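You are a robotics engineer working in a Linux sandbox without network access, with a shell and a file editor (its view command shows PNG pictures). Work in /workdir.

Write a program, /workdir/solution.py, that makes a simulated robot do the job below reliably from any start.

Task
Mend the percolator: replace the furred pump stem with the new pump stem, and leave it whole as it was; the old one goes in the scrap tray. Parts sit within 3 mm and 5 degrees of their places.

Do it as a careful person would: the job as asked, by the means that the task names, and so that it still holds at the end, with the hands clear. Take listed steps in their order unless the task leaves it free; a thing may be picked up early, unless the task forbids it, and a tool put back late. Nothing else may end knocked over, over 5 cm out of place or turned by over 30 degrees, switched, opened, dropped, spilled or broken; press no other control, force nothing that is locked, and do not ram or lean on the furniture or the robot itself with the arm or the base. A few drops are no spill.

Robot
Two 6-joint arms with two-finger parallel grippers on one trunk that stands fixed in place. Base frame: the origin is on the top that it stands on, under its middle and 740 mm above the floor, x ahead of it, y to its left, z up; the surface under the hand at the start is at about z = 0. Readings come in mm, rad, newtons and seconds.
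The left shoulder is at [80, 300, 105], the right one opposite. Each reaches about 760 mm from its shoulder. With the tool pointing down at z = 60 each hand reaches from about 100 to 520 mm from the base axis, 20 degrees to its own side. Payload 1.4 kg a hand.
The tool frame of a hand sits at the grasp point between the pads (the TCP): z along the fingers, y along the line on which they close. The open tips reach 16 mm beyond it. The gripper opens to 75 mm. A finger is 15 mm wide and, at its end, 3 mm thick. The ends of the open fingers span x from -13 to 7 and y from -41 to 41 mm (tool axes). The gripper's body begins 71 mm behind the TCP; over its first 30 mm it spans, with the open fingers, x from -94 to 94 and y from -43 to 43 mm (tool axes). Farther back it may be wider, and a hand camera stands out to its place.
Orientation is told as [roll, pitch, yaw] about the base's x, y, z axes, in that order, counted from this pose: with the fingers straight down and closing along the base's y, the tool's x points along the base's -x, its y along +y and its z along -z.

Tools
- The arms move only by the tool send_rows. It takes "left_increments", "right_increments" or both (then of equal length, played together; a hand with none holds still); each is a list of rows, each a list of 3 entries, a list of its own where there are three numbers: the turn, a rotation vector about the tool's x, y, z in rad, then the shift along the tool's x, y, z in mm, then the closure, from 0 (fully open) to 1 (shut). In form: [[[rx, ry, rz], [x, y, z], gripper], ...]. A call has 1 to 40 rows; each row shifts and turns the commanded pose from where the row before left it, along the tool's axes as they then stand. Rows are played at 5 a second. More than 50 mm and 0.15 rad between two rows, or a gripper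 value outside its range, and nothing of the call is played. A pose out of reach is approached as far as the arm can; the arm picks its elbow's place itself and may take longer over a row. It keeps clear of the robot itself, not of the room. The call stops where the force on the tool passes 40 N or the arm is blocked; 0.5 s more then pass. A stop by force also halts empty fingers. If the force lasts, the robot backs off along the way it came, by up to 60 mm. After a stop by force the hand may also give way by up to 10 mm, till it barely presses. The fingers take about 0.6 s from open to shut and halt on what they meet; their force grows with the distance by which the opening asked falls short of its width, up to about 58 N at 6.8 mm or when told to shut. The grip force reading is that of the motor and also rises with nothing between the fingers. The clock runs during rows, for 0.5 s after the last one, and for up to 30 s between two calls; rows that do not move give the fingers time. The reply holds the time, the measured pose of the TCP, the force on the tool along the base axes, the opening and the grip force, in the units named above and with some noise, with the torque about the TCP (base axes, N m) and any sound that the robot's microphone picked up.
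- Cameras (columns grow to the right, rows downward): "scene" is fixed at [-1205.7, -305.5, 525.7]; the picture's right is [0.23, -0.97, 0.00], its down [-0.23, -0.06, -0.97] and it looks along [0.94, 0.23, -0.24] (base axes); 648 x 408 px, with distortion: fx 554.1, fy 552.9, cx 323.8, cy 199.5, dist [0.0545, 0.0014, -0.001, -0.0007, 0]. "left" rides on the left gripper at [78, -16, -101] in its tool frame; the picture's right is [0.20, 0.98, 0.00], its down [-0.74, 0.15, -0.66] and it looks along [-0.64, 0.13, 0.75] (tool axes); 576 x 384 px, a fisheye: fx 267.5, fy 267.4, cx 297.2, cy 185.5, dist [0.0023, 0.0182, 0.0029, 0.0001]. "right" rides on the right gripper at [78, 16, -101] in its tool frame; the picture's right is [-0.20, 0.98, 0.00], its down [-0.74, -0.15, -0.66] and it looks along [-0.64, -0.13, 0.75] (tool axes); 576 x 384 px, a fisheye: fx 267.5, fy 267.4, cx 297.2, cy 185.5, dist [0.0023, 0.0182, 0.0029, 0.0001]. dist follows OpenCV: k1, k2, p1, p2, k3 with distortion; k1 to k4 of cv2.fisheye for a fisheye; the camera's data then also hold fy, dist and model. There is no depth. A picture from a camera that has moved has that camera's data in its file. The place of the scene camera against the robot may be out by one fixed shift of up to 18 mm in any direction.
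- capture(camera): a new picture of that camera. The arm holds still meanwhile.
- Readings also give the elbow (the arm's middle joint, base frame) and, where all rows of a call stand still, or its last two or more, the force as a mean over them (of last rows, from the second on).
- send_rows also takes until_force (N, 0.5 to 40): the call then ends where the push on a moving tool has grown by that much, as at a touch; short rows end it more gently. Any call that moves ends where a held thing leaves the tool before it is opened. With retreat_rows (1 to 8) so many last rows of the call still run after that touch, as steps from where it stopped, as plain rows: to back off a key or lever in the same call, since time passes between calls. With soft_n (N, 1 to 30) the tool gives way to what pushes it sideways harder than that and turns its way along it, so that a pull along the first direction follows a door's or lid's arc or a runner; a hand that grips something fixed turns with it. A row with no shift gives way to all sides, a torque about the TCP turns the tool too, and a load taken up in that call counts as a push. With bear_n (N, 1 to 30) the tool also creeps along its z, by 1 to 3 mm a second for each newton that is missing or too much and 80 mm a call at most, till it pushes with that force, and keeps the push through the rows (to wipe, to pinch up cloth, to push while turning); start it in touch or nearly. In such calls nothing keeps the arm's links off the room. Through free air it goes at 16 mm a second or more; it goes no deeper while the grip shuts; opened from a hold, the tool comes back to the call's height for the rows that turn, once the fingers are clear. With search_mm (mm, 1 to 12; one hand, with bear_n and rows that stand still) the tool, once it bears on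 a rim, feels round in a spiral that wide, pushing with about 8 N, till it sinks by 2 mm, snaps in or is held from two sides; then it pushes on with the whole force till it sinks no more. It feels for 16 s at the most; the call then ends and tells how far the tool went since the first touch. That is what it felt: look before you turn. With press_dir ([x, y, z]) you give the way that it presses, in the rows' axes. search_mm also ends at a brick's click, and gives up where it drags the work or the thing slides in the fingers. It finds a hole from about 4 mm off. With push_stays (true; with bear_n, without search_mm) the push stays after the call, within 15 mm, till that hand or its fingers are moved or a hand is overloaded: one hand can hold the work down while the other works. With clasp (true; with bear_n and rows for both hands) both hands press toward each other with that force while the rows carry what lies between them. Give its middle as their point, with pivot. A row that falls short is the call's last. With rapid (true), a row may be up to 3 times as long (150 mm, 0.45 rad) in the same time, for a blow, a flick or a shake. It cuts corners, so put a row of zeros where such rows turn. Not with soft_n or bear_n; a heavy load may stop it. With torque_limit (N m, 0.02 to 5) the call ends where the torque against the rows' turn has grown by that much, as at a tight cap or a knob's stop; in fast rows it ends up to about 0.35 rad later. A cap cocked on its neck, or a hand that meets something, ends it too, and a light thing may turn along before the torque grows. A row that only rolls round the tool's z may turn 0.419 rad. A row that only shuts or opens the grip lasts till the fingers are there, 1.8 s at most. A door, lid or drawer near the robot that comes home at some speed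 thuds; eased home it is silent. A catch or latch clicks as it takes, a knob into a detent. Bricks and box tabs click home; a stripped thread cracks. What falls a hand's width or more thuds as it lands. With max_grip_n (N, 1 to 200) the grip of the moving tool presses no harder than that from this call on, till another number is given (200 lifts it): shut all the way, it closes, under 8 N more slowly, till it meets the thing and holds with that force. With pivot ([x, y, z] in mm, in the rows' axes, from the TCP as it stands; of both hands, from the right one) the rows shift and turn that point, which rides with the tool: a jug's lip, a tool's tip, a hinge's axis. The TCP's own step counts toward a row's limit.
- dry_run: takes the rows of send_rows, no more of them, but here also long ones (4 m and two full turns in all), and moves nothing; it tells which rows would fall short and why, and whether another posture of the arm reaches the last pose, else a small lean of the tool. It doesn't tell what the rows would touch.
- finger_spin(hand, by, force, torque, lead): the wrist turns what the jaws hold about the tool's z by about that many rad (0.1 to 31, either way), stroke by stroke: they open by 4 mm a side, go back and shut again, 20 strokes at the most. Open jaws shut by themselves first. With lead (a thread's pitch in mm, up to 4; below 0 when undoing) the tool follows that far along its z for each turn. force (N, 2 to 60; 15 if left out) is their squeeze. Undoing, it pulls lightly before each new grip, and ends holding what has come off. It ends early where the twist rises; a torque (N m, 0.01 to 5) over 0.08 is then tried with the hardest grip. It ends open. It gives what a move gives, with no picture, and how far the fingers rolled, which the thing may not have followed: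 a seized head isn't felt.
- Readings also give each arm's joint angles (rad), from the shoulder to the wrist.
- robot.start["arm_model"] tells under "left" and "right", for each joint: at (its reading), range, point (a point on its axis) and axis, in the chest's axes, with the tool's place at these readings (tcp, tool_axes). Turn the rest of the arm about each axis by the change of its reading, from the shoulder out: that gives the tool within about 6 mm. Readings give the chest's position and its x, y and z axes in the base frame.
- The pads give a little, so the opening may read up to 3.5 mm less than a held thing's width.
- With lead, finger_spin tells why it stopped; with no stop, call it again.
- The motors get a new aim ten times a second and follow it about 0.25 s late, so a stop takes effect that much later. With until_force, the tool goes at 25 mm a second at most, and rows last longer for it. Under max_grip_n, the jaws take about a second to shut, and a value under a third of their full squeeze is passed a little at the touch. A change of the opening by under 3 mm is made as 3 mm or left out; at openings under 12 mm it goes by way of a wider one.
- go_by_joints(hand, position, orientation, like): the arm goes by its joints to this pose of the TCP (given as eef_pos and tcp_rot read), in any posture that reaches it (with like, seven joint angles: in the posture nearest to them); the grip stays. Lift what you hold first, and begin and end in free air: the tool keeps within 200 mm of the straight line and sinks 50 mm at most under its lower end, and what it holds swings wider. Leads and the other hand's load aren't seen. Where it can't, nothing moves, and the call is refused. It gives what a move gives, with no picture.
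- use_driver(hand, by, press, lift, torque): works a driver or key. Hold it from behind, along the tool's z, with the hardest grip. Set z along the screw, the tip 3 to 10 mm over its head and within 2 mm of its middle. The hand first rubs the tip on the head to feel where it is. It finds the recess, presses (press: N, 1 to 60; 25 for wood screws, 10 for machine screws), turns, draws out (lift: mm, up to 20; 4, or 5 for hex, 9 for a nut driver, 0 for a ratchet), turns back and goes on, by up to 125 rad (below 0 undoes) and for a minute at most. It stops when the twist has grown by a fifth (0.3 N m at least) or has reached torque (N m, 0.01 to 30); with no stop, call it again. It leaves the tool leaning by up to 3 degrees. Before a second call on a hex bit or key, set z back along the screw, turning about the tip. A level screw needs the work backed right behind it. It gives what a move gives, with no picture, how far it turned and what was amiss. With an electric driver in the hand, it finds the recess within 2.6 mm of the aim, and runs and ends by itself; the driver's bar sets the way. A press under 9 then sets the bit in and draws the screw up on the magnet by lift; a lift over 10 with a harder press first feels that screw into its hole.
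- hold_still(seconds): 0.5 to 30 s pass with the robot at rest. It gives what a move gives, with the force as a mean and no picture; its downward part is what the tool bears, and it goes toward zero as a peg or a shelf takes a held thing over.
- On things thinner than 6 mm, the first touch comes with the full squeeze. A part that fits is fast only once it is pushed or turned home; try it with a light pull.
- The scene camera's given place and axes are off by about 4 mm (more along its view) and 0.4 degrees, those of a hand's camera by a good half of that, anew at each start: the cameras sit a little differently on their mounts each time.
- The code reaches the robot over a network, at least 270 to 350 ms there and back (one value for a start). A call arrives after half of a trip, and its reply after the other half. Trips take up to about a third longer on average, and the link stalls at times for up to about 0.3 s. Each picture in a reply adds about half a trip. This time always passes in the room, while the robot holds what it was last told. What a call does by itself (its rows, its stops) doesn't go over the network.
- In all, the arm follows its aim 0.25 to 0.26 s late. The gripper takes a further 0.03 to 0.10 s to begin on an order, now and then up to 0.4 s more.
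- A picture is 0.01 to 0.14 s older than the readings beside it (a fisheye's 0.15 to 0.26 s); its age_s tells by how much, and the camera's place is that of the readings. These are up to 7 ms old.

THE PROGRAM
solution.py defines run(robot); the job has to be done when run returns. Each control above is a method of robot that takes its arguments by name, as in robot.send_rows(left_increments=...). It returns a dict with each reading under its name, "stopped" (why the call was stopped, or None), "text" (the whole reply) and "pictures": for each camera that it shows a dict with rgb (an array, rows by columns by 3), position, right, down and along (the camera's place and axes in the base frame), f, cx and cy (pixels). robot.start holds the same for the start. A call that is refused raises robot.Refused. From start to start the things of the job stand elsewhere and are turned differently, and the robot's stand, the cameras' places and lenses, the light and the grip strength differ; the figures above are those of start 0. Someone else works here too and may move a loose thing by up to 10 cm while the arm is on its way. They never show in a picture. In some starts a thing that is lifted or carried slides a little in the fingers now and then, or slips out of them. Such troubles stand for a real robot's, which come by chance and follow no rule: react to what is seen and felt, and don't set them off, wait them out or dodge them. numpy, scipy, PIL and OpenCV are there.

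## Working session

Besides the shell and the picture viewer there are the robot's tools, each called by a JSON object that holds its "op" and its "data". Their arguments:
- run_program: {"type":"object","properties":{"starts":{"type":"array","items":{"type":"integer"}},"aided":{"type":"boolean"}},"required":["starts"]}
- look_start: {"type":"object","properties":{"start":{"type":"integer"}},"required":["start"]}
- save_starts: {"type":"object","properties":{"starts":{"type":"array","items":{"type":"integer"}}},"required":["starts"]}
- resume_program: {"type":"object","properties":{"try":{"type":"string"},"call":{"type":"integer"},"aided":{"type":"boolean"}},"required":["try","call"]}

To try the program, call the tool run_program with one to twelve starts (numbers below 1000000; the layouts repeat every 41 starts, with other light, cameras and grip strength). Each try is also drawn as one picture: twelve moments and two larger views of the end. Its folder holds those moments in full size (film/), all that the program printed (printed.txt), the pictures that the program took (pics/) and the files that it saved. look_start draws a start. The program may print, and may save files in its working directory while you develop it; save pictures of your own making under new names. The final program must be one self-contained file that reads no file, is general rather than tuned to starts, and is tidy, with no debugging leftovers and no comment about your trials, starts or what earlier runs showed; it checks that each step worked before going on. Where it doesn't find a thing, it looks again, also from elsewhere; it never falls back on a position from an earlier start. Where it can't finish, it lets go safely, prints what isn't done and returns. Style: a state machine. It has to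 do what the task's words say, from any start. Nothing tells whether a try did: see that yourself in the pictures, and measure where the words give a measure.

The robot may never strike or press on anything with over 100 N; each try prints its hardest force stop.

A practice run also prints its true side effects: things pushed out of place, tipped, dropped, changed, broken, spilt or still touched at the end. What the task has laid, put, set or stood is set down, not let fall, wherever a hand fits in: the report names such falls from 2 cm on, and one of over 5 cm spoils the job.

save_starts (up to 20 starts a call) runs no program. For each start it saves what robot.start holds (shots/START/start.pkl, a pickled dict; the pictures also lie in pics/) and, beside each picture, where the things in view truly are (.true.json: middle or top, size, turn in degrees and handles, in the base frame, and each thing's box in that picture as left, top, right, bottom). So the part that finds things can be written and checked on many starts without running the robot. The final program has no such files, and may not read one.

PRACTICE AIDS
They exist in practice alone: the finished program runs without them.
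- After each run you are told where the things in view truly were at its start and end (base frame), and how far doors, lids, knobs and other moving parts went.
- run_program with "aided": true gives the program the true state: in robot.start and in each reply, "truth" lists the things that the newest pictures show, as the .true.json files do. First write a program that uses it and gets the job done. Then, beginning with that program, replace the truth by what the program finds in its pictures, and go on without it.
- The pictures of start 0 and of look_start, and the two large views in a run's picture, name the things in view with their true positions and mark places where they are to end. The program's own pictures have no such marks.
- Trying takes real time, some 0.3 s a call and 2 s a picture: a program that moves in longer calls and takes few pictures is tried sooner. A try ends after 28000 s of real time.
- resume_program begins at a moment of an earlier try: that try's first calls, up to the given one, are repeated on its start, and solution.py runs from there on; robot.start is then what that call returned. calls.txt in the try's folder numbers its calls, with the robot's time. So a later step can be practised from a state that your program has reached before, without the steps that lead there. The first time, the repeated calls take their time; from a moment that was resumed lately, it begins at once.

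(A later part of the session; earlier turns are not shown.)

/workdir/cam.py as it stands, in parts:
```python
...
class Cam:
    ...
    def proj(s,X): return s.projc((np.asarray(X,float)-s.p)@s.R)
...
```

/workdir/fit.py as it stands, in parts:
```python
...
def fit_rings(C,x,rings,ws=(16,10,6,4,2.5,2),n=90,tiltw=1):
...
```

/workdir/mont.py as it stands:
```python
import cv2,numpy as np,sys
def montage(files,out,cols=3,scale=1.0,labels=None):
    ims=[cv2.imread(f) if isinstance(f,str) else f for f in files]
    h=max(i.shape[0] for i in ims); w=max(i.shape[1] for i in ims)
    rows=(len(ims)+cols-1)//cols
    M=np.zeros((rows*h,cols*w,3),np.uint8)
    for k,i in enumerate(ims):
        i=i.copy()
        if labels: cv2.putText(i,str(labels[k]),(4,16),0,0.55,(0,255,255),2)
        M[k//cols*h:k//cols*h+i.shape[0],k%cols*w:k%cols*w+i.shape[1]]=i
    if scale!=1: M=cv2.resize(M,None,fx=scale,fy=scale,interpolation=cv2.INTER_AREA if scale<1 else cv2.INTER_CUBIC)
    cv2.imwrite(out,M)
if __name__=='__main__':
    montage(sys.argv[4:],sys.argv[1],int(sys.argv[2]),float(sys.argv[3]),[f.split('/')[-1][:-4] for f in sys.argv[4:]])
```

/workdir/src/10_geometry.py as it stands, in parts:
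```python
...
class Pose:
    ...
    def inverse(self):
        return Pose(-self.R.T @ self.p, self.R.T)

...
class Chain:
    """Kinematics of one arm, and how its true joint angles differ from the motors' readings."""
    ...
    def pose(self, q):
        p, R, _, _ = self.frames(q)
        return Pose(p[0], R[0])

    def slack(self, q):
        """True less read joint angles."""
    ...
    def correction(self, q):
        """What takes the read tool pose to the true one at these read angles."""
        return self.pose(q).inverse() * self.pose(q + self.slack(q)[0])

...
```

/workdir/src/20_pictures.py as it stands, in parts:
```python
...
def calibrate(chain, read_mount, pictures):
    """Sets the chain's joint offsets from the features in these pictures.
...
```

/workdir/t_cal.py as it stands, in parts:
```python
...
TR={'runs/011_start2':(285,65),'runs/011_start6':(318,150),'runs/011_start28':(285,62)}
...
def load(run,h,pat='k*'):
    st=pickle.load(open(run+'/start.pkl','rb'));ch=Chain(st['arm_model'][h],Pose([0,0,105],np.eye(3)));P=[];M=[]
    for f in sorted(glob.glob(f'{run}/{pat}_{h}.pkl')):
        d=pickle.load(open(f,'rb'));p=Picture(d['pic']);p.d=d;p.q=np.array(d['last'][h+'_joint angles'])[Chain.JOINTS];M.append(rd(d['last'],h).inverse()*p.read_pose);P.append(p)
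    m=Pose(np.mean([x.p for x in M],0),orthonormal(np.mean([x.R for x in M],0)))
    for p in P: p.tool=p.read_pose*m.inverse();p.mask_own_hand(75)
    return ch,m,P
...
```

```bash
cd /workdir && ls && cat src/00_head.py src/10_geometry.py src/20_pictures.py
```

```text
__pycache__
build.py
cam.py
core.py
dev.py
fit.py
kin.py
mont.py
pics
runs
sfm.py
shots
show.py
solution.py
src
start0
t_cal.py
tab.py
tips.py
v
zoom.py
"""Replaces the pump stem of a percolator."""

import itertools
from functools import cached_property

import cv2
import numpy as np
from scipy import ndimage
from scipy.sparse import coo_matrix
from scipy.sparse.csgraph import connected_components
from scipy.spatial.transform import Rotation

# The gripper in the tool frame (mm); a finger's y counts from its pad.
FINGERTIP_CORNERS = np.array([[5.7, -39.5, 16.0], [5.7, 39.5, 16.0]])
FINGER_SOLIDS = [
    [(6, 0, 16), (6, 3, 16), (-4, 0, 16), (-4, 2, 16), (7, 0, 0), (7, 6, 0), (-13, 0, 0), (-13, 3, 0)],
    [(7, 0, 0), (7, 6, 0), (-13, 0, 0), (11, 0, -52), (11, 25, -52), (-62, 0, -58), (11, 25, -70), (11, 0, -70)],
]
PALM_SOLID = [(x, y, z) for x in (-45, 34) for y in (-46, 46) for z in (-71, -100)]
UP = np.array([0.0, 0.0, 1.0])
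FINGERS_DOWN = np.diag([-1.0, 1.0, -1.0])


def unit(v):
    v = np.asarray(v, float)
    return v / np.maximum(np.linalg.norm(v, axis=-1, keepdims=True), 1e-12)


def length(v):
    return float(np.linalg.norm(v))


def at_height(point, z):
    return np.array([point[0], point[1], z], float)


def heading(angle):
    return np.array([np.cos(angle), np.sin(angle), 0.0])


def bearing(v):
    return float(np.arctan2(v[1], v[0]))


def wrap(angle):
    return (angle + np.pi) % (2 * np.pi) - np.pi


def turn(rotvec):
    """Rotation matrices of rotation vectors."""
    rotvec = np.asarray(rotvec, float)
    return Rotation.from_rotvec(rotvec.reshape(-1, 3)).as_matrix().reshape(rotvec.shape + (3,))


def turn_of(matrix):
    return Rotation.from_matrix(matrix).as_rotvec()


def turn_between(a, b):
    """The least rotation that takes direction a to direction b."""
    axis = np.cross(a, b)
    return turn(unit(axis) * np.arctan2(length(axis), np.dot(a, b)))


def lean_of(axis):
    """Degrees between an axis and the vertical."""
    return float(np.degrees(np.arccos(np.clip(axis[2], -1, 1))))


def orthonormal(matrix):
    u, _, vt = np.linalg.svd(np.asarray(matrix, float))
    return u @ vt


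def pointing(yaw, pitch, roll=0.0):
    """Tool axes with the fingers raised by pitch degrees from straight down towards yaw (rad)."""
    return (turn([0, 0, yaw]) @ turn([0, -np.radians(pitch), 0]) @ FINGERS_DOWN
            @ turn([0, 0, np.radians(roll)]))


class Pose:
    """A place p and axes R."""

    def __init__(self, p, R):
        self.p, self.R = np.array(p, float), np.array(R, float)

    def __mul__(self, other):
        return Pose(self.p + self.R @ other.p, self.R @ other.R)

    def inverse(self):
        return Pose(-self.R.T @ self.p, self.R.T)

    def to_world(self, points):
        return np.asarray(points, float) @ self.R.T + self.p

    def to_local(self, points):
        return (np.asarray(points, float) - self.p) @ self.R

    def shifted(self, shift):
        return Pose(self.p + shift, self.R)

    def towards(self, other, share):
        return Pose(self.p + share * (other.p - self.p),
                    self.R @ turn(share * turn_of(self.R.T @ other.R)))

    def angle_to(self, other):
        return length(turn_of(self.R.T @ other.R))


class Chain:
    """Kinematics of one arm, and how its true joint angles differ from the motors' readings."""

    JOINTS = [0, 1, 3, 4, 5, 6]
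    SAG = np.radians([0, 0.05, 0.09, 0.4, 0.65, 0])  # rad for each N m of the links' weight

    def __init__(self, model, chest):
        self.zero = np.array(model["at"])[self.JOINTS]
        self.limits = np.array(model["range"])[self.JOINTS]
        self.points = chest.to_world(np.array(model["point"])[self.JOINTS])
        self.axes = unit(np.array(model["axis"])[self.JOINTS]) @ chest.R.T
        self.tool = chest * Pose(model["tcp"], orthonormal(np.transpose(model["tool_axes"])))
        self.base = at_height(self.points[0], 0)
        self.offsets = np.zeros(6)

    def frames(self, q):
        """Tool place and axes, and the joints' points and axes, for each row of joint angles."""
        q = np.atleast_2d(q)
        turns = turn((q - self.zero)[:, :, None] * self.axes)
        R, shift = np.tile(np.eye(3), (len(q), 1, 1)), np.zeros((len(q), 3))
        points, axes = np.empty((2, len(q), 6, 3))
        for j in range(6):
            points[:, j], axes[:, j] = R @ self.points[j] + shift, R @ self.axes[j]
            R = R @ turns[:, j]
            shift = points[:, j] - R @ self.points[j]
        return R @ self.tool.p + shift, R @ self.tool.R, points, axes

    def pose(self, q):
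        p, R, _, _ = self.frames(q)
        return Pose(p[0], R[0])

    def slack(self, q):
        """True less read joint angles."""
        tcp, _, points, axes = self.frames(q)
        weights = [(1, 1.2, (points[:, 1] + points[:, 2]) / 2), (2, 0.9, (points[:, 2] + points[:, 3]) / 2),
                   (3, 0.7, points[:, 3]), (5, 0.7, (points[:, 5] + tcp) / 2)]
        torque = np.zeros((len(tcp), 6))
        for last, mass, centre in weights:
            moments = np.cross(centre[:, None] - points, [0, 0, -0.0098 * mass])
            torque[:, :last + 1] += np.sum(moments * axes, axis=2)[:, :last + 1]
        return self.offsets + self.SAG * torque

    def correction(self, q):
        """What takes the read tool pose to the true one at these read angles."""
        return self.pose(q).inverse() * self.pose(q + self.slack(q)[0])

    def solve(self, poses):
        """Read joint angles that truly give these poses, and their least distance to a joint's end."""
        p, R = np.array([t.p for t in poses]), np.array([t.R for t in poses])
        q = np.tile([0, 0.4, 1.3, 1.0, 1.57, 0.0], (len(p), 1))
        q[:, 0] = self.zero[0] + self.axes[0, 2] * (
            np.arctan2(p[:, 1] - self.base[1], p[:, 0] - self.base[0]) - bearing(self.tool.p - self.base))
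        for _ in range(30):
            tcp, axes_now, points, axes = self.frames(q)
            error = np.hstack([(p - tcp) / 200, turn_of(R @ axes_now.transpose(0, 2, 1))])
            if np.abs(error).max() < 1e-5:
                break
            jacobian = np.concatenate([np.cross(axes, tcp[:, None] - points) / 200, axes], axis=2)
            step = np.linalg.solve(jacobian @ jacobian.transpose(0, 2, 1) + 1e-3 * np.eye(6),
                                   jacobian @ error[:, :, None])[:, :, 0]
            step /= np.maximum(1, np.abs(step).max(axis=1, keepdims=True) / 0.5)
            q = np.clip(q + step, self.limits[:, 0] - 0.2, self.limits[:, 1] + 0.2)
        read = q - self.slack(q - self.offsets)
        both = np.stack([q, read])
        room = np.minimum(both - self.limits[:, 0], self.limits[:, 1] - both).min(axis=(0, 2))
        room = np.minimum(room, (read[:, 2] - 0.45) / 2)
        return read, np.where(np.abs(error).max(axis=1) < 2e-3, room, -1.0)
class Picture:
    """A hand camera's picture with the camera's pose."""

    def __init__(self, data):
        self.rgb = np.asarray(data["rgb"], np.uint8)
        self.focus = np.array([data["f"], data["fy"]], float)
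        self.centre = np.array([data["cx"], data["cy"]], float)
        self.dist = np.array(data["dist"], float)
        self.read_pose = Pose(data["position"], orthonormal(
            np.transpose([data["right"], data["down"], data["along"]])))
        self.camera = self.read_pose
        self.tool = None
        self.q = None
        self.usable = None

    def bend(self, angle):
        a2, k = angle * angle, self.dist
        return 1 + a2 * (k[0] + a2 * (k[1] + a2 * (k[2] + a2 * k[3])))

    def project_local(self, points):
        across = np.hypot(points[..., 0], points[..., 1]) + 1e-9
        angle = np.minimum(np.arctan2(across, points[..., 2]), 1.6)
        return points[..., :2] * (angle * self.bend(angle) / across)[..., None] * self.focus + self.centre

    def project(self, points):
        return self.project_local(self.camera.to_local(points))

    def local_rays(self, pixels):
        flat = (np.asarray(pixels, float) - self.centre) / self.focus
        bent = np.linalg.norm(flat, axis=-1) + 1e-12
        angle = bent
        for _ in range(8):
            angle = bent / self.bend(angle)
        return np.concatenate([flat * (np.sin(angle) / bent)[..., None], np.cos(angle)[..., None]], axis=-1)

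    def rays(self, pixels):
        return self.local_rays(pixels) @ self.camera.R.T

    def mask_own_hand(self, width):
        """Marks the pixels that show the room, not the fingers or the dark corners."""
        rows, cols = self.rgb.shape[:2]
        mask = np.zeros((rows, cols), np.uint8)
        cv2.circle(mask, tuple(int(c) for c in self.centre), int(1.1 * self.focus[0]), 1, -1)
        mask[:2], mask[-2:], mask[:, :2], mask[:, -2:] = 0, 0, 0, 0
        hand = np.zeros_like(mask)
        solids = [np.array(solid, float) * [1, side, 1] + [0, side * width / 2, 0]
                  for solid in FINGER_SOLIDS for side in (-1, 1)] + [np.array(PALM_SOLID, float)]
        for solid in solids:
            between = (solid[:, None] + solid[None]).reshape(-1, 3) / 2
            outline = cv2.convexHull(np.round(self.project(self.tool.to_world(between))).astype(np.int32))
            cv2.fillConvexPoly(hand, outline, 1)
        self.usable = (mask & (1 - cv2.dilate(hand, np.ones((5, 5), np.uint8)))).astype(np.float32)

    @cached_property
    def tones(self):
        """Smoothed colours on a scale that doesn't depend on the exposure."""
        rgb = self.rgb.astype(np.float32) + 4
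        level = np.percentile(rgb[self.usable > 0].mean(axis=1), 50)
        return cv2.GaussianBlur(100 * np.sqrt(rgb / level), (0, 0), 0.7).astype(np.float32)

    @cached_property
    def slopes(self):
        """Products of the colour gradients (xx, xy, yy) and the mask."""
        gx = cv2.Sobel(self.tones, cv2.CV_32F, 1, 0, scale=1 / 8)
        gy = cv2.Sobel(self.tones, cv2.CV_32F, 0, 1, scale=1 / 8)
        return np.dstack([(gx * gx).sum(2), (gx * gy).sum(2), (gy * gy).sum(2), self.usable])

    @cached_property
    def hues(self):
        """Logarithms of red and of blue over green."""
        logs = np.log(cv2.GaussianBlur(self.rgb.astype(np.float32) + 6, (0, 0), 1.0))
        return np.dstack([logs[..., 0] - logs[..., 1], logs[..., 2] - logs[..., 1]])


def sample(image, pixels):
    """Bilinear values of an image at pixels; zero outside it."""
    flat = pixels.reshape(-1, 2)
    grid = np.zeros((-(-len(flat) // 1024) * 1024, 2), np.float32)
    grid[:len(flat)] = flat
    values = cv2.remap(image, grid.reshape(-1, 1024, 2), None, cv2.INTER_LINEAR)
    return values.reshape(len(grid), -1)[:len(flat)].reshape(pixels.shape[:-1] + image.shape[2:])


def robust_fit(residuals, x, prior, spread, scale, rounds):
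    """Gauss-Newton with Cauchy weights on the rows of residuals(x) and a normal prior on x."""
    x, spread = np.array(x, float), np.asarray(spread, float)
    for _ in range(rounds):
        now = residuals(x)
        weights = 1 / np.sqrt(1 + np.sum(now * now, axis=1, keepdims=True) / scale ** 2) / scale
        steps = np.diag(np.minimum(spread, 1.0) * 1e-3)
        jacobian = np.stack([((residuals(x + step) - now) * weights).ravel() * s / step.sum()
                             for step, s in zip(steps, spread)], axis=1)
        normal = jacobian.T @ jacobian + np.eye(len(x))
        x -= spread * np.linalg.solve(normal, jacobian.T @ (now * weights).ravel() + (x - prior) / spread)
    return x


def find_fingertips(pictures):
    """Pixels of the two open fingertips, from pictures that differ in all but the hand."""
    first = pictures[0]
    light = np.percentile([p.rgb.max(axis=2) / np.median(p.rgb.max(axis=2)) for p in pictures], 60, axis=0)
    tips = []
    for corner in FINGERTIP_CORNERS:
        left, top = np.round(first.project(first.tool.to_world(corner))).astype(int) - 20
        patch = cv2.resize(light[top:top + 45, left:left + 41], None, fx=6, fy=6, interpolation=cv2.INTER_CUBIC)
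        dark = patch < (np.percentile(patch, 4) + np.percentile(patch, 60)) / 2
        _, labels, stats, _ = cv2.connectedComponentsWithStats(dark.astype(np.uint8))
        rows, cols = np.nonzero(labels == 1 + np.argmax(stats[1:, cv2.CC_STAT_AREA]))
        tip = np.array([cols[rows < rows.min() + 9].mean(), rows.min()])
        tips.append((tip + 0.5) / 6 - 0.5 + [left, top])
    return np.array(tips)


def track_features(pictures):
    """Picture numbers, track numbers and camera rays of features that several pictures share."""
    sift, matcher = cv2.SIFT_create(1500, contrastThreshold=0.02, enable_precise_upscale=True), cv2.BFMatcher()
    rays, marks = [], []
    for picture in pictures:
        grey = cv2.normalize(cv2.cvtColor(picture.rgb, cv2.COLOR_RGB2GRAY), None, 0, 255, cv2.NORM_MINMAX)
        points, described = sift.detectAndCompute(
            grey, cv2.erode(picture.usable.astype(np.uint8), np.ones((13, 13), np.uint8)))
        rays.append(picture.local_rays(np.array([k.pt for k in points]).reshape(-1, 2)))
        marks.append(described)
    first = np.cumsum([0] + [len(r) for r in rays])
    links = [np.zeros((0, 2), int)]
    for i, j in itertools.combinations(range(len(pictures)), 2):
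        if min(len(rays[i]), len(rays[j])) < 20 or pictures[i].camera.R[:, 2] @ pictures[j].camera.R[:, 2] < 0.6:
            continue
        pairs = np.array([(a.queryIdx, a.trainIdx) for a, b in matcher.knnMatch(marks[i], marks[j], k=2)
                          if a.distance < 0.72 * b.distance], int).reshape(-1, 2)
        a, b = rays[i][pairs[:, 0]], rays[j][pairs[:, 1]]
        if len(pairs) < 15:
            continue
        _, good = cv2.findEssentialMat(a[:, :2] / a[:, 2:], b[:, :2] / b[:, 2:], np.eye(3), cv2.RANSAC, 0.999, 0.003)
        if good is not None and good.sum() >= 12:
            links.append(pairs[good.ravel() > 0] + [first[i], first[j]])
    links = np.concatenate(links)
    _, track = connected_components(coo_matrix((np.ones(len(links)), links.T), shape=(first[-1],) * 2), directed=False)
    view = np.repeat(np.arange(len(pictures)), np.diff(first))
    seen = np.zeros((track.max() + 1, len(pictures)), int)
    np.add.at(seen, (track, view), 1)
    keep = ((seen.sum(axis=1) >= 2) & (seen.max(axis=1) == 1))[track]
    return view[keep], np.unique(track[keep], return_inverse=True)[1], np.concatenate(rays)[keep]


def triangulate(origins, rays, track):
    across = np.eye(3) - rays[:, :, None] * rays[:, None]
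    member = coo_matrix((np.ones(len(track)), (track, np.arange(len(track))))).tocsr()
    matrices = (member @ across.reshape(-1, 9)).reshape(-1, 3, 3) + 1e-9 * np.eye(3)
    return np.linalg.solve(matrices, (member @ (across @ origins[:, :, None])[:, :, 0])[:, :, None])[:, :, 0]


def calibrate(chain, read_mount, pictures):
    """Sets the chain's joint offsets from the features in these pictures.

    Returns the camera's true mount, the features' median error in pixels and their number.
    """
    view, track, rays = track_features(pictures)
    if len(view) < 100:
        return read_mount, np.inf, len(view)
    tips = find_fingertips(pictures)
    q = np.array([p.q for p in pictures])
    chain.offsets = np.zeros(6)
    sagged = q + chain.slack(q)
    residue = [p.read_pose * read_mount.inverse() * chain.pose(p.q).inverse() for p in pictures]
    residue_p, residue_R = np.array([r.p for r in residue]), np.array([r.R for r in residue])

    def mount_of(x):
        return Pose(read_mount.p + x[9:12], turn(x[6:9]) @ read_mount.R)

    def residuals(x):
        mount = mount_of(x)
        p, R, _, _ = chain.frames(sagged + x[:6])
        places = (residue_R @ (p + R @ mount.p)[:, :, None])[:, :, 0] + residue_p
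        world_rays = ((residue_R @ R @ mount.R)[view] @ rays[:, :, None])[:, :, 0]
        sight = unit(triangulate(places[view], world_rays, track)[track] - places[view])
        return np.cross(sight, world_rays) * pictures[0].focus[0]

    def tip_residuals(m):
        return pictures[0].project_local(mount_of(np.r_[np.zeros(6), m]).to_local(FINGERTIP_CORNERS)) - tips

    mount_error = robust_fit(tip_residuals, np.zeros(6), 0, [0.004] * 3 + [2.0] * 3, 4.0, 3)
    mount_error = robust_fit(tip_residuals, mount_error, 0, [0.004] * 3 + [2.0] * 3, 0.7, 4)
    offsets = np.zeros(6)
    spread = np.radians([0.3, 0.5, 0.5, 3, 3, 3]) * np.sqrt(200 / len(view))
    for scale in (6.0, 2.0, 0.8):
        offsets = robust_fit(lambda o: residuals(np.r_[o, mount_error]), offsets, 0, spread, scale, 5)
    x = np.r_[offsets, mount_error]
    chain.offsets = x[:6]
    return mount_of(x), float(np.median(np.linalg.norm(residuals(x), axis=1))), len(view)
```

```bash
cd /workdir && cat dev.py t_cal.py solution.py build.py show.py zoom.py tab.py
```

```text
import numpy as np, os, sys, pickle, cv2
from scipy.spatial.transform import Rotation as Rot
from kin import *
BASE={'left':np.array([60,300.]),'right':np.array([60,-300.])}
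def ori(yaw,pitch): return rpy2R([0,-np.radians(pitch),np.radians(yaw)])
def radial(h,p): d=np.array(p[:2])-BASE[h]; return np.degrees(np.arctan2(d[1],d[0]))
class Dev:
    def __init__(s,robot):
        s.r=robot; st=robot.start; s.last=st; s.n=0
        s.cmd={h:(np.array(st[h+'_eef_pos']),rpy2R(st[h+'_tcp_rot'])) for h in BASE}
        s.g={h:(0 if st[h+'_width']>70 else 1) for h in BASE}
        s.T={}; s.upd(st)
    def upd(s,r):
        for t in r.get('truth',[]) or []:
            s.T[t['name']]=t
    def meas(s,h): return np.array(s.last[h+'_eef_pos']),rpy2R(s.last[h+'_tcp_rot'])
    def show(s,r,h,tag=''):
        p,R=s.cmd[h]
        extra=[l for l in r['text'].split('\n') if not l.startswith(('left_','right_','chest','time_s','left joints','right joints'))]
        print(s.n,tag,h[0],'t',r['time_s'],'cmd',p.round(1),np.degrees(R2rpy(R)).round(1),'meas',r[h+'_eef_pos'],np.degrees(r[h+'_tcp_rot']).round(1),'F',r[h+'_contact_force'],'w',r[h+'_width'],r[h+'_grip_force'],r['stopped'] or '',*extra)
    def move(s,h,p,R=None,g=None,step=20,hold=0,tag='',**kw):
        p=np.array(p,float); p0,Ra=s.cmd[h]
        if R is None: R=Ra
        if g is not None: s.g[h]=g
        w=Rot.from_matrix(Ra.T@R).as_rotvec()
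        n=int(max(1,np.ceil(np.linalg.norm(p-p0)/step),np.ceil(np.linalg.norm(w)/0.12)))
        n=min(n,40-hold)
        rows=[];Rc=Ra
        for i in range(n):
            rows.append([(w/n).tolist(),(Rc.T@(p-p0)/n).tolist(),s.g[h]]);Rc=Rc@rv(w/n)
        rows+=[[[0,0,0],[0,0,0],s.g[h]]]*hold
        r=s.r.send_rows(**{h+'_increments':rows},**kw); s.n+=1
        s.cmd[h]=(p,R);s.last=r;s.upd(r);s.show(r,h,tag)
        if r['stopped'] or np.linalg.norm(s.meas(h)[0]-p)>12: s.cmd[h]=s.meas(h)
        return r
    def at(s,h,p,pitch,dyaw=0,**kw): return s.move(h,p,ori(radial(h,p)+dyaw,pitch),**kw)
    def rel(s,h,d,**kw): return s.move(h,s.cmd[h][0]+np.array(d),**kw)
    def grip(s,h,g,**kw): return s.move(h,s.cmd[h][0],g=g,hold=2,**kw)
    def cap(s,c,name=None):
        r=s.r.capture(camera=c); s.n+=1; s.upd(r)
        pickle.dump({'pic':r['pictures'][c],'last':{k:v for k,v in s.last.items() if k!='pictures'},'truth':r.get('truth')},open(f'{name or "c%03d"%s.n}_{c}.pkl','wb'))
        return r['pictures'][c]
    def pt(s,*names):
        for n,t in s.T.items():
            if not any(k in n for k in('leaflet','can','scrap')): print('   T',n,t.get('centre'),t['size'],t.get('yaw'),t.get('tilt'),t.get('foot_top_z'))
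import pickle,glob,time,sys
from core import *
import fit,cam
np.set_printoptions(suppress=True,linewidth=170,precision=2)
TR={'runs/011_start2':(285,65),'runs/011_start6':(318,150),'runs/011_start28':(285,62)}
def rd(l,h): return Pose(l[h+'_eef_pos'],Rotation.from_euler('xyz',l[h+'_tcp_rot']).as_matrix()@FINGERS_DOWN)
def load(run,h,pat='k*'):
    st=pickle.load(open(run+'/start.pkl','rb'));ch=Chain(st['arm_model'][h],Pose([0,0,105],np.eye(3)));P=[];M=[]
    for f in sorted(glob.glob(f'{run}/{pat}_{h}.pkl')):
        d=pickle.load(open(f,'rb'));p=Picture(d['pic']);p.d=d;p.q=np.array(d['last'][h+'_joint angles'])[Chain.JOINTS];M.append(rd(d['last'],h).inverse()*p.read_pose);P.append(p)
    m=Pose(np.mean([x.p for x in M],0),orthonormal(np.mean([x.R for x in M],0)))
    for p in P: p.tool=p.read_pose*m.inverse();p.mask_own_hand(75)
    return ch,m,P
if __name__=='__main__':
  for run in TR:
    for h in ('left','right'):
        ch,m,P=load(run,h)
        for sub in (range(21),[0,2,4,6,9,10,11,12,15,16]):
            t=time.time();mt,e,n=calibrate(ch,m,[P[i] for i in sub]);t=time.time()-t
            X=[]
            for p in P[:17]:
                c=p.read_pose*m.inverse()*ch.correction(p.q)*mt;C=cam.Cam(p.d['pic']);C.p=c.p;C.R=c.R
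                u=C.proj(np.r_[TR[run],126])
                if not(60<u[0]<510 and 30<u[1]<250) or np.linalg.norm(c.p-np.r_[TR[run],126])>330: continue
                x,q=fit.fit_rings(C,np.r_[TR[run],126,0,0],[(54,0)],ws=(10,6,4,2.5,2),tiltw=300)
                if q[0]>.55: X.append(x[:3]-np.r_[TR[run],126])
            print(run[-7:],h[0],'%.1fs e%.2f n%d'%(t,e,n),np.degrees(ch.offsets),mt.p-m.p,'lid',len(X),np.median(X,0) if X else '',np.std(X,0) if X else '')
import sys; sys.path.insert(0,'/workdir')
from dev import *
def run(robot):
    D=Dev(robot)
    pickle.dump(robot.start,open('start.pkl','wb'))
    for h,s in (('left',1),('right',-1)):
        K=Kin(robot.start['arm_model'][h],np.array([0,0,105.]))
        D.at(h,[330,300*s,230],25)
        # azimuth, radius, z, pitch, roll about tool z, side lean
        P=[(0,270,230,25,0,0),(15,270,230,25,0,0),(30,270,230,25,0,0),(45,270,230,25,0,0),(45,200,230,20,0,0),(45,200,280,35,0,0),(45,330,290,40,0,0),(45,400,230,35,0,0),(45,400,230,50,0,0),
           (30,330,230,25,30,0),(30,330,230,25,-30,0),(30,330,230,30,0,20),(30,330,230,30,0,-20),(30,270,230,25,0,0),(30,270,205,15,0,0),(10,270,205,15,35,0),(10,200,200,15,-20,0),(0,260,120,10,30,0),(0,260,60,25,20,0),(0,260,60,40,20,0),(0,270,230,25,0,0)]
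        for k,(az,r,z,pi,ro,le) in enumerate(P):
            a=-s*np.radians(az);p=np.r_[BASE[h]+r*np.array([np.cos(a),np.sin(a)]),z]
            R=ori(np.degrees(a),pi)@rv([np.radians(le),0,0])@rv([0,0,s*np.radians(ro)])
            q,e=K.ik(p,R)
            if e>1e-3: print('skip',k);continue
            D.move(h,p,R,step=30);D.cap(h,'k%02d'%k)
        D.at(h,[250,400*s,230],25)
import glob,sys
def source():
    return '\n\n'.join(open(f).read() for f in sorted(glob.glob('/workdir/src/*.py')))
def make(out='/workdir/core.py'): open(out,'w').write(source())
if __name__=='__main__': make(*sys.argv[1:])
import sys,pickle,glob
from mont import *
def load(f):
    d=pickle.load(open(f,'rb')); i=d['pic']['rgb'][:,:,::-1]
    return np.ascontiguousarray(i[::-1,::-1] if d['pic']['model']=='fisheye' else i)
if __name__=='__main__':
    run=glob.glob('runs/%03d_*'%int(sys.argv[1]))[0]
    N=sys.argv[4:]
    montage([load(f'{run}/{n}.pkl') for n in N],'v/m.png',int(sys.argv[2]),float(sys.argv[3]),N)
import sys,glob
from show import *
# usage: zoom.py run cols k  name:x0:y0:w:h ...
run=glob.glob('runs/%03d_*'%int(sys.argv[1]))[0];k=float(sys.argv[3]);O=[];L=[]
for a in sys.argv[4:]:
    n,*b=a.split(':');x,y,w,h=map(int,b)
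    O.append(cv2.resize(load(f'{run}/{n}.pkl')[y:y+h,x:x+w],None,fx=k,fy=k,interpolation=cv2.INTER_CUBIC));L.append(n)
montage(O,'v/m.png',int(sys.argv[2]),1,L)
import json,pickle,glob
import numpy as np
def truth(s):
    T={}
    for c in ['scene','left','right']:
        for t in json.load(open(f'shots/{s}/pics/000_{c}.true.json'))['things']:
            T.setdefault(t['name'],t)
    return T
if __name__=='__main__':
  for s in range(41):
    d=pickle.load(open(f'shots/{s}/start.pkl','rb'))
    T=truth(s)
    def f(n):
        if n not in T: return '      -      '
        t=T[n]; return '%4d,%4d,%4d'%(t['centre'][0],t['centre'][1],t['yaw'])
    print('%2d'%s,'Lx%d Rx%d'%(d['left_eef_pos'][0],d['right_eef_pos'][0]),'lid',f('percolator lid'),'new',f('new pump stem'),'tray',f('scrap tray'),'leaf',f('percolator leaflet'),'can',f('coffee can'),'cam',d['pictures']['scene']['position'].astype(int), set(T)-{'percolator lid','new pump stem','scrap tray','percolator leaflet','coffee can','perc scrap','percolator pot','spreader plate','furred pump stem'} or '', {(tuple(t['size'])) for n,t in T.items() if 'percolator pot' in n or 'stem' in n}-{(199,116,125),(60,60,137)} or '')
```

```bash
cd /workdir && cat > t_cal2.py <<'E'
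from t_cal import *
for run in TR:
    st=pickle.load(open(run+'/start.pkl','rb'))
    for h in ('left','right'):
        ch,m,P=load(run,h)
        mt,e,n=calibrate(ch,m,P)
        X=[]
        for p in P[:17]:
            c=p.read_pose*m.inverse()*ch.correction(p.q)*mt;C=cam.Cam(p.d['pic']);C.p=c.p;C.R=c.R
            u=C.proj(np.r_[TR[run],126])
            if not(60<u[0]<510 and 30<u[1]<250) or np.linalg.norm(c.p-np.r_[TR[run],126])>330: continue
            x,q=fit.fit_rings(C,np.r_[TR[run],126,0,0],[(54,0)],ws=(10,6,4,2.5,2),tiltw=300)
            if q[0]>.55: X.append(x[:3]-np.r_[TR[run],126])
        q0=np.array(st[h+'_joint angles'])[Chain.JOINTS]
        d=ch.pose(q0+ch.offsets).p-ch.pose(q0).p
        d2=ch.pose(q0+ch.slack(q0)[0]).p-ch.pose(q0).p
        print(run[-7:],h[0],'e%.2f n%d'%(e,n),np.degrees(ch.offsets),'lid',len(X),np.median(X,0) if X else '','home',d,d2, 'at',ch.zero,q0)
E
python t_cal2.py
```

```text
_start2 l e0.40 n3639 [ 0.01  0.1  -0.01  2.07 -0.83  0.89] lid 9 [-10.49  -1.37   0.31] home [-8.59 -3.11  1.27] [-9.79 -3.1  -2.2 ] at [0.   0.43 1.31 1.39 1.57 0.01] [0.   0.43 1.31 1.4  1.57 0.01]
_start2 r e0.47 n2929 [-0.    0.11 -0.37  3.96  0.73  0.2 ] lid 7 [-14.57  -3.99   3.67] home [-15.1   -2.03   4.18] [-16.14  -2.03   0.78] at [0.   0.43 1.27 1.43 1.57 0.01] [0.   0.43 1.27 1.43 1.57 0.01]
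_start6 l e0.46 n2631 [ 0.01 -0.14 -0.46  3.41 -0.58  1.52] lid 8 [-14.65   0.27   3.4 ] home [-12.45  -2.83   5.33] [-13.68  -2.81   1.9 ] at [0.   0.43 1.33 1.37 1.57 0.01] [0.01 0.43 1.33 1.37 1.57 0.01]
_start6 r e0.50 n3914 [-0.02  0.02 -0.2   1.51 -1.08 -0.77] lid 2 [-5.2   1.11 -1.73] home [-5.59  2.42  1.86] [-6.65  2.41 -1.64] at [0.   0.43 1.27 1.43 1.57 0.01] [0.   0.43 1.27 1.43 1.57 0.01]
start28 l e0.43 n4261 [-0.09 -0.78 -0.02  2.85 -2.02 -2.41] lid 9 [-13.97  -0.59   5.22] home [-12.01  -3.49   6.75] [-13.22  -3.48   3.3 ] at [0.   0.43 1.33 1.37 1.57 0.01] [0.   0.43 1.33 1.37 1.57 0.01]
start28 r e0.46 n3305 [-0.   -0.33 -0.2  -2.39 -0.18  0.49] lid 6 [11.6  -0.19 -0.56] home [10.64  0.95  1.01] [ 9.58  0.94 -2.68] at [0.   0.44 1.27 1.44 1.57 0.01] [0.01 0.43 1.27 1.44 1.57 0.01]
```

```bash
cd /workdir
python tab.py | cut -c1-130; python -c "
from mont import *
import cv2
montage([cv2.imread(f'shots/{s}/pics/000_scene.png') for s in (0,2,6,13,17,28)],'v/m.png',3,0.8,[str(s) for s in (0,2,6,13,17,28)])"
```

```text
 0 Lx398 Rx306 lid  406, 166,-125 new       -       tray  212,-141,-135 leaf  580,-101,-141 can  297,-509,-145 cam [-1205  -305   
 1 Lx398 Rx399 lid  376, 175, -85 new  196,   8, -50 tray  400,-200, -90 leaf  634,  63, -91 can  720,-400,-100 cam [ -564 -1237  
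 2 Lx399 Rx400 lid  285,  65, -61 new   74,-111,  42 tray  367,-269,  36 leaf  620, -65, -97 can  720,-500,-100 cam [-148 -736  47
 3 Lx398 Rx397 lid  309, 130, -46 new  395, -69,-128 tray  311,-226,-179 leaf  637,  30, -94 can  670,-450,-100 cam [-293 1362  60
 4 Lx396 Rx398 lid  276, 109, -29 new  242, -50, -68 tray  400,-200, -90 leaf  619, 173, -98 can  720,-400,-100 cam [153 862 361] 
 5 Lx398 Rx399 lid  430, 192, -97 new  269, 100,  21 tray  212,-141,-135 leaf  622, -99,-124 can  297,-509,-145 cam [-765 -159  52
 6 Lx399 Rx398 lid  318, 150, -55 new  216,-125,  72 tray  400,-200, -90 leaf  588, 142, -98 can  720,-400,-100 cam [-529 -745  62
 7 Lx399 Rx398 lid  261, 105,-114 new  103,-119,-162 tray  350,-150, -90 leaf  573, 304, -88 can  670,-350,-100 cam [ -654 -1181  
 8 Lx398 Rx398 lid  211, -19,-102 new  238,-204,  86 tray  400,-300, -90 leaf  540,  48,-107 can  720,-500,-100 cam [-513 -437  50
 9 Lx399 Rx400 lid  286, 141,-144 new  246,-100,   9 tray  400,-200, -90 leaf  607, 261, -71 can  720,-400,-100 cam [-408  443  41
10 Lx398 Rx398 lid  371, 123, -96 new  202,-281, -11 tray  392,-136, -14 leaf  625, -17, -90 can  720,-500,-100 cam [-1213  2061  
11 Lx399 Rx398 lid  309, 159, -57 new  289, -35, -51 tray  400,-200, -90 leaf  638, 266,-101 can  720,-400,-100 cam [-881 -913  78
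12 Lx397 Rx398 lid  326, 129,-103 new  258,-171, 133 tray  400,-200, -90 leaf  599, 278, -84 can  720,-400,-100 cam [ 64 877 372] 
13 Lx307 Rx398 lid  180, 157, -99 new   66,-160,  -2 tray  300,-200, -90 leaf  474, 204, -92 can  620,-400,-100 cam [-475 -940  53
14 Lx398 Rx396 lid  352, 127,-129 new  215, -59,  70 tray  400,-200, -90 leaf  650,  27, -75 can  720,-400,-100 cam [-841  887  66
15 Lx397 Rx397 lid  297, 137,-146 new  208,-148, -79 tray  350,-150, -90 leaf  610, 104, -82 can  670,-350,-100 cam [-53 697 326] 
16 Lx307 Rx398 lid  349, 180,-120 new  157, 145,  41 tray  350,-150, -90 leaf  591, 281, -95 can  670,-350,-100 cam [-180 -617  48
17 Lx398 Rx398 lid  290, 146, -59 new  200, -67,  80 tray  400,-100, -90 leaf  593, 349, -94 can  720,-300,-100 cam [-674 -663  57
18 Lx399 Rx398 lid  314,  89,-102 new  198, -86,-137 tray  400,-300, -90 leaf  579, 174, -86 can  720,-500,-100 cam [104 807 329] 
19 Lx396 Rx397 lid  352, 181, -76 new       -       tray  350,-150, -90 leaf  607, 135,-100 can  670,-350,-100 cam [-1395 -1942  1
20 Lx398 Rx398 lid  340, 165,-113 new  154,  42, -32 tray  350,-150, -90 leaf  605, 202, -77 can  670,-350,-100 cam [ 37 709 523] 
21 Lx398 Rx399 lid  202,   4,-102 new  197,-179,-125 tray  400,-300, -90 leaf  524,  64,-105 can  720,-500,-100 cam [-498 -517  49
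22 Lx399 Rx398 lid  177,  69,-164 new  446,  69,-155 tray  334,-202,-174 leaf  612,  41, -89 can  720,-400,-100 cam [ -681 -1754  
23 Lx398 Rx398 lid  315, 112, -66 new  139,  50,  85 tray  297,-110, 175 leaf  584, 216, -75 can  670,-350,-100 cam [-49 720 457] 
24 Lx398 Rx398 lid  256, 123,-124 new  246,-108,  89 tray  400,-200, -90 leaf  625, 120, -84 can  720,-400,-100 cam [114 181 999] 
25 Lx397 Rx398 lid  348, 125,-151 new  267,-113,  12 tray  400,-200, -90 leaf  669, 133, -96 can  720,-400,-100 cam [-970 2214 101
26 Lx399 Rx398 lid  355, 111,-157 new   39, 105, 107 tray  177,-106,-135 leaf  556, -18,-143 can  262,-474,-145 cam [-1209     7  
27 Lx398 Rx397 lid  332, 162, -32 new  249,-129, 171 tray  400,-200, -90 leaf  612, 183, -79 can  720,-400,-100 cam [-1333  1985  
28 Lx399 Rx397 lid  285,  62, -84 new  226,-169,  87 tray  400,-300, -90 leaf  635, 153, -86 can  720,-500,-100 cam [  43 -849  46
29 Lx399 Rx399 lid  209,  27, -67 new  365, 101,-103 tray  400,-300, -90 leaf  632, -21, -79 can  720,-500,-100 cam [-262  507 115
30 Lx399 Rx399 lid  277,  59, -88 new  223,-289,-114 tray  400,-300, -90 leaf  513, 188, -84 can  720,-500,-100 cam [-303  632  44
31 Lx396 Rx398 lid  416, 157,-110 new   64, 113,   0 tray  212,-141,-135 leaf  661, -26,-153 can  297,-509,-145 cam [-467  115  51
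32 Lx397 Rx397 lid  326,  93, -22 new       -       tray  372,-147,-116 leaf  632,  45, -87 can  720,-400,-100 cam [ -44 1029  550
33 Lx398 Rx399 lid  299, 112,-105 new  115, -55,  58 tray  350,-150, -90 leaf  552, 299,-100 can  670,-350,-100 cam [ 61 915 463] 
34 Lx398 Rx397 lid  371, 171,-124 new  133,  65,  82 tray  400,-100, -90 leaf  638, 293, -99 can  720,-300,-100 cam [-525 -699  69
35 Lx399 Rx397 lid  273, 105, -60 new  134,-202,  91 tray  400,-200, -90 leaf  584, 247, -99 can  720,-400,-100 cam [-551 -826  49
36 Lx399 Rx399 lid  348, 150, -20 new  265, -40, -64 tray  400,-200, -90 leaf  642, 259, -83 can  720,-400,-100 cam [-194  713  35
37 Lx399 Rx399 lid  321, 159,-157 new       -       tray  400,-200, -90 leaf  634, 253, -86 can  720,-400,-100 cam [-689 1278  569
38 Lx398 Rx397 lid       -       new  236,-170, -25 tray  400,-300, -90 leaf  620,  75,-100 can  720,-500,-100 cam [-148 1047  603
39 Lx398 Rx398 lid  246,  77, -35 new  428,  61,-161 tray  359,-165,  92 leaf  670, 182, -99 can  720,-400,-100 cam [297 908 354] 
40 Lx397 Rx398 lid       -       new  283, -92,  89 tray  400,-200, -90 leaf  595, 146, -96 can  720,-400,-100 cam [-117 1473  741
```

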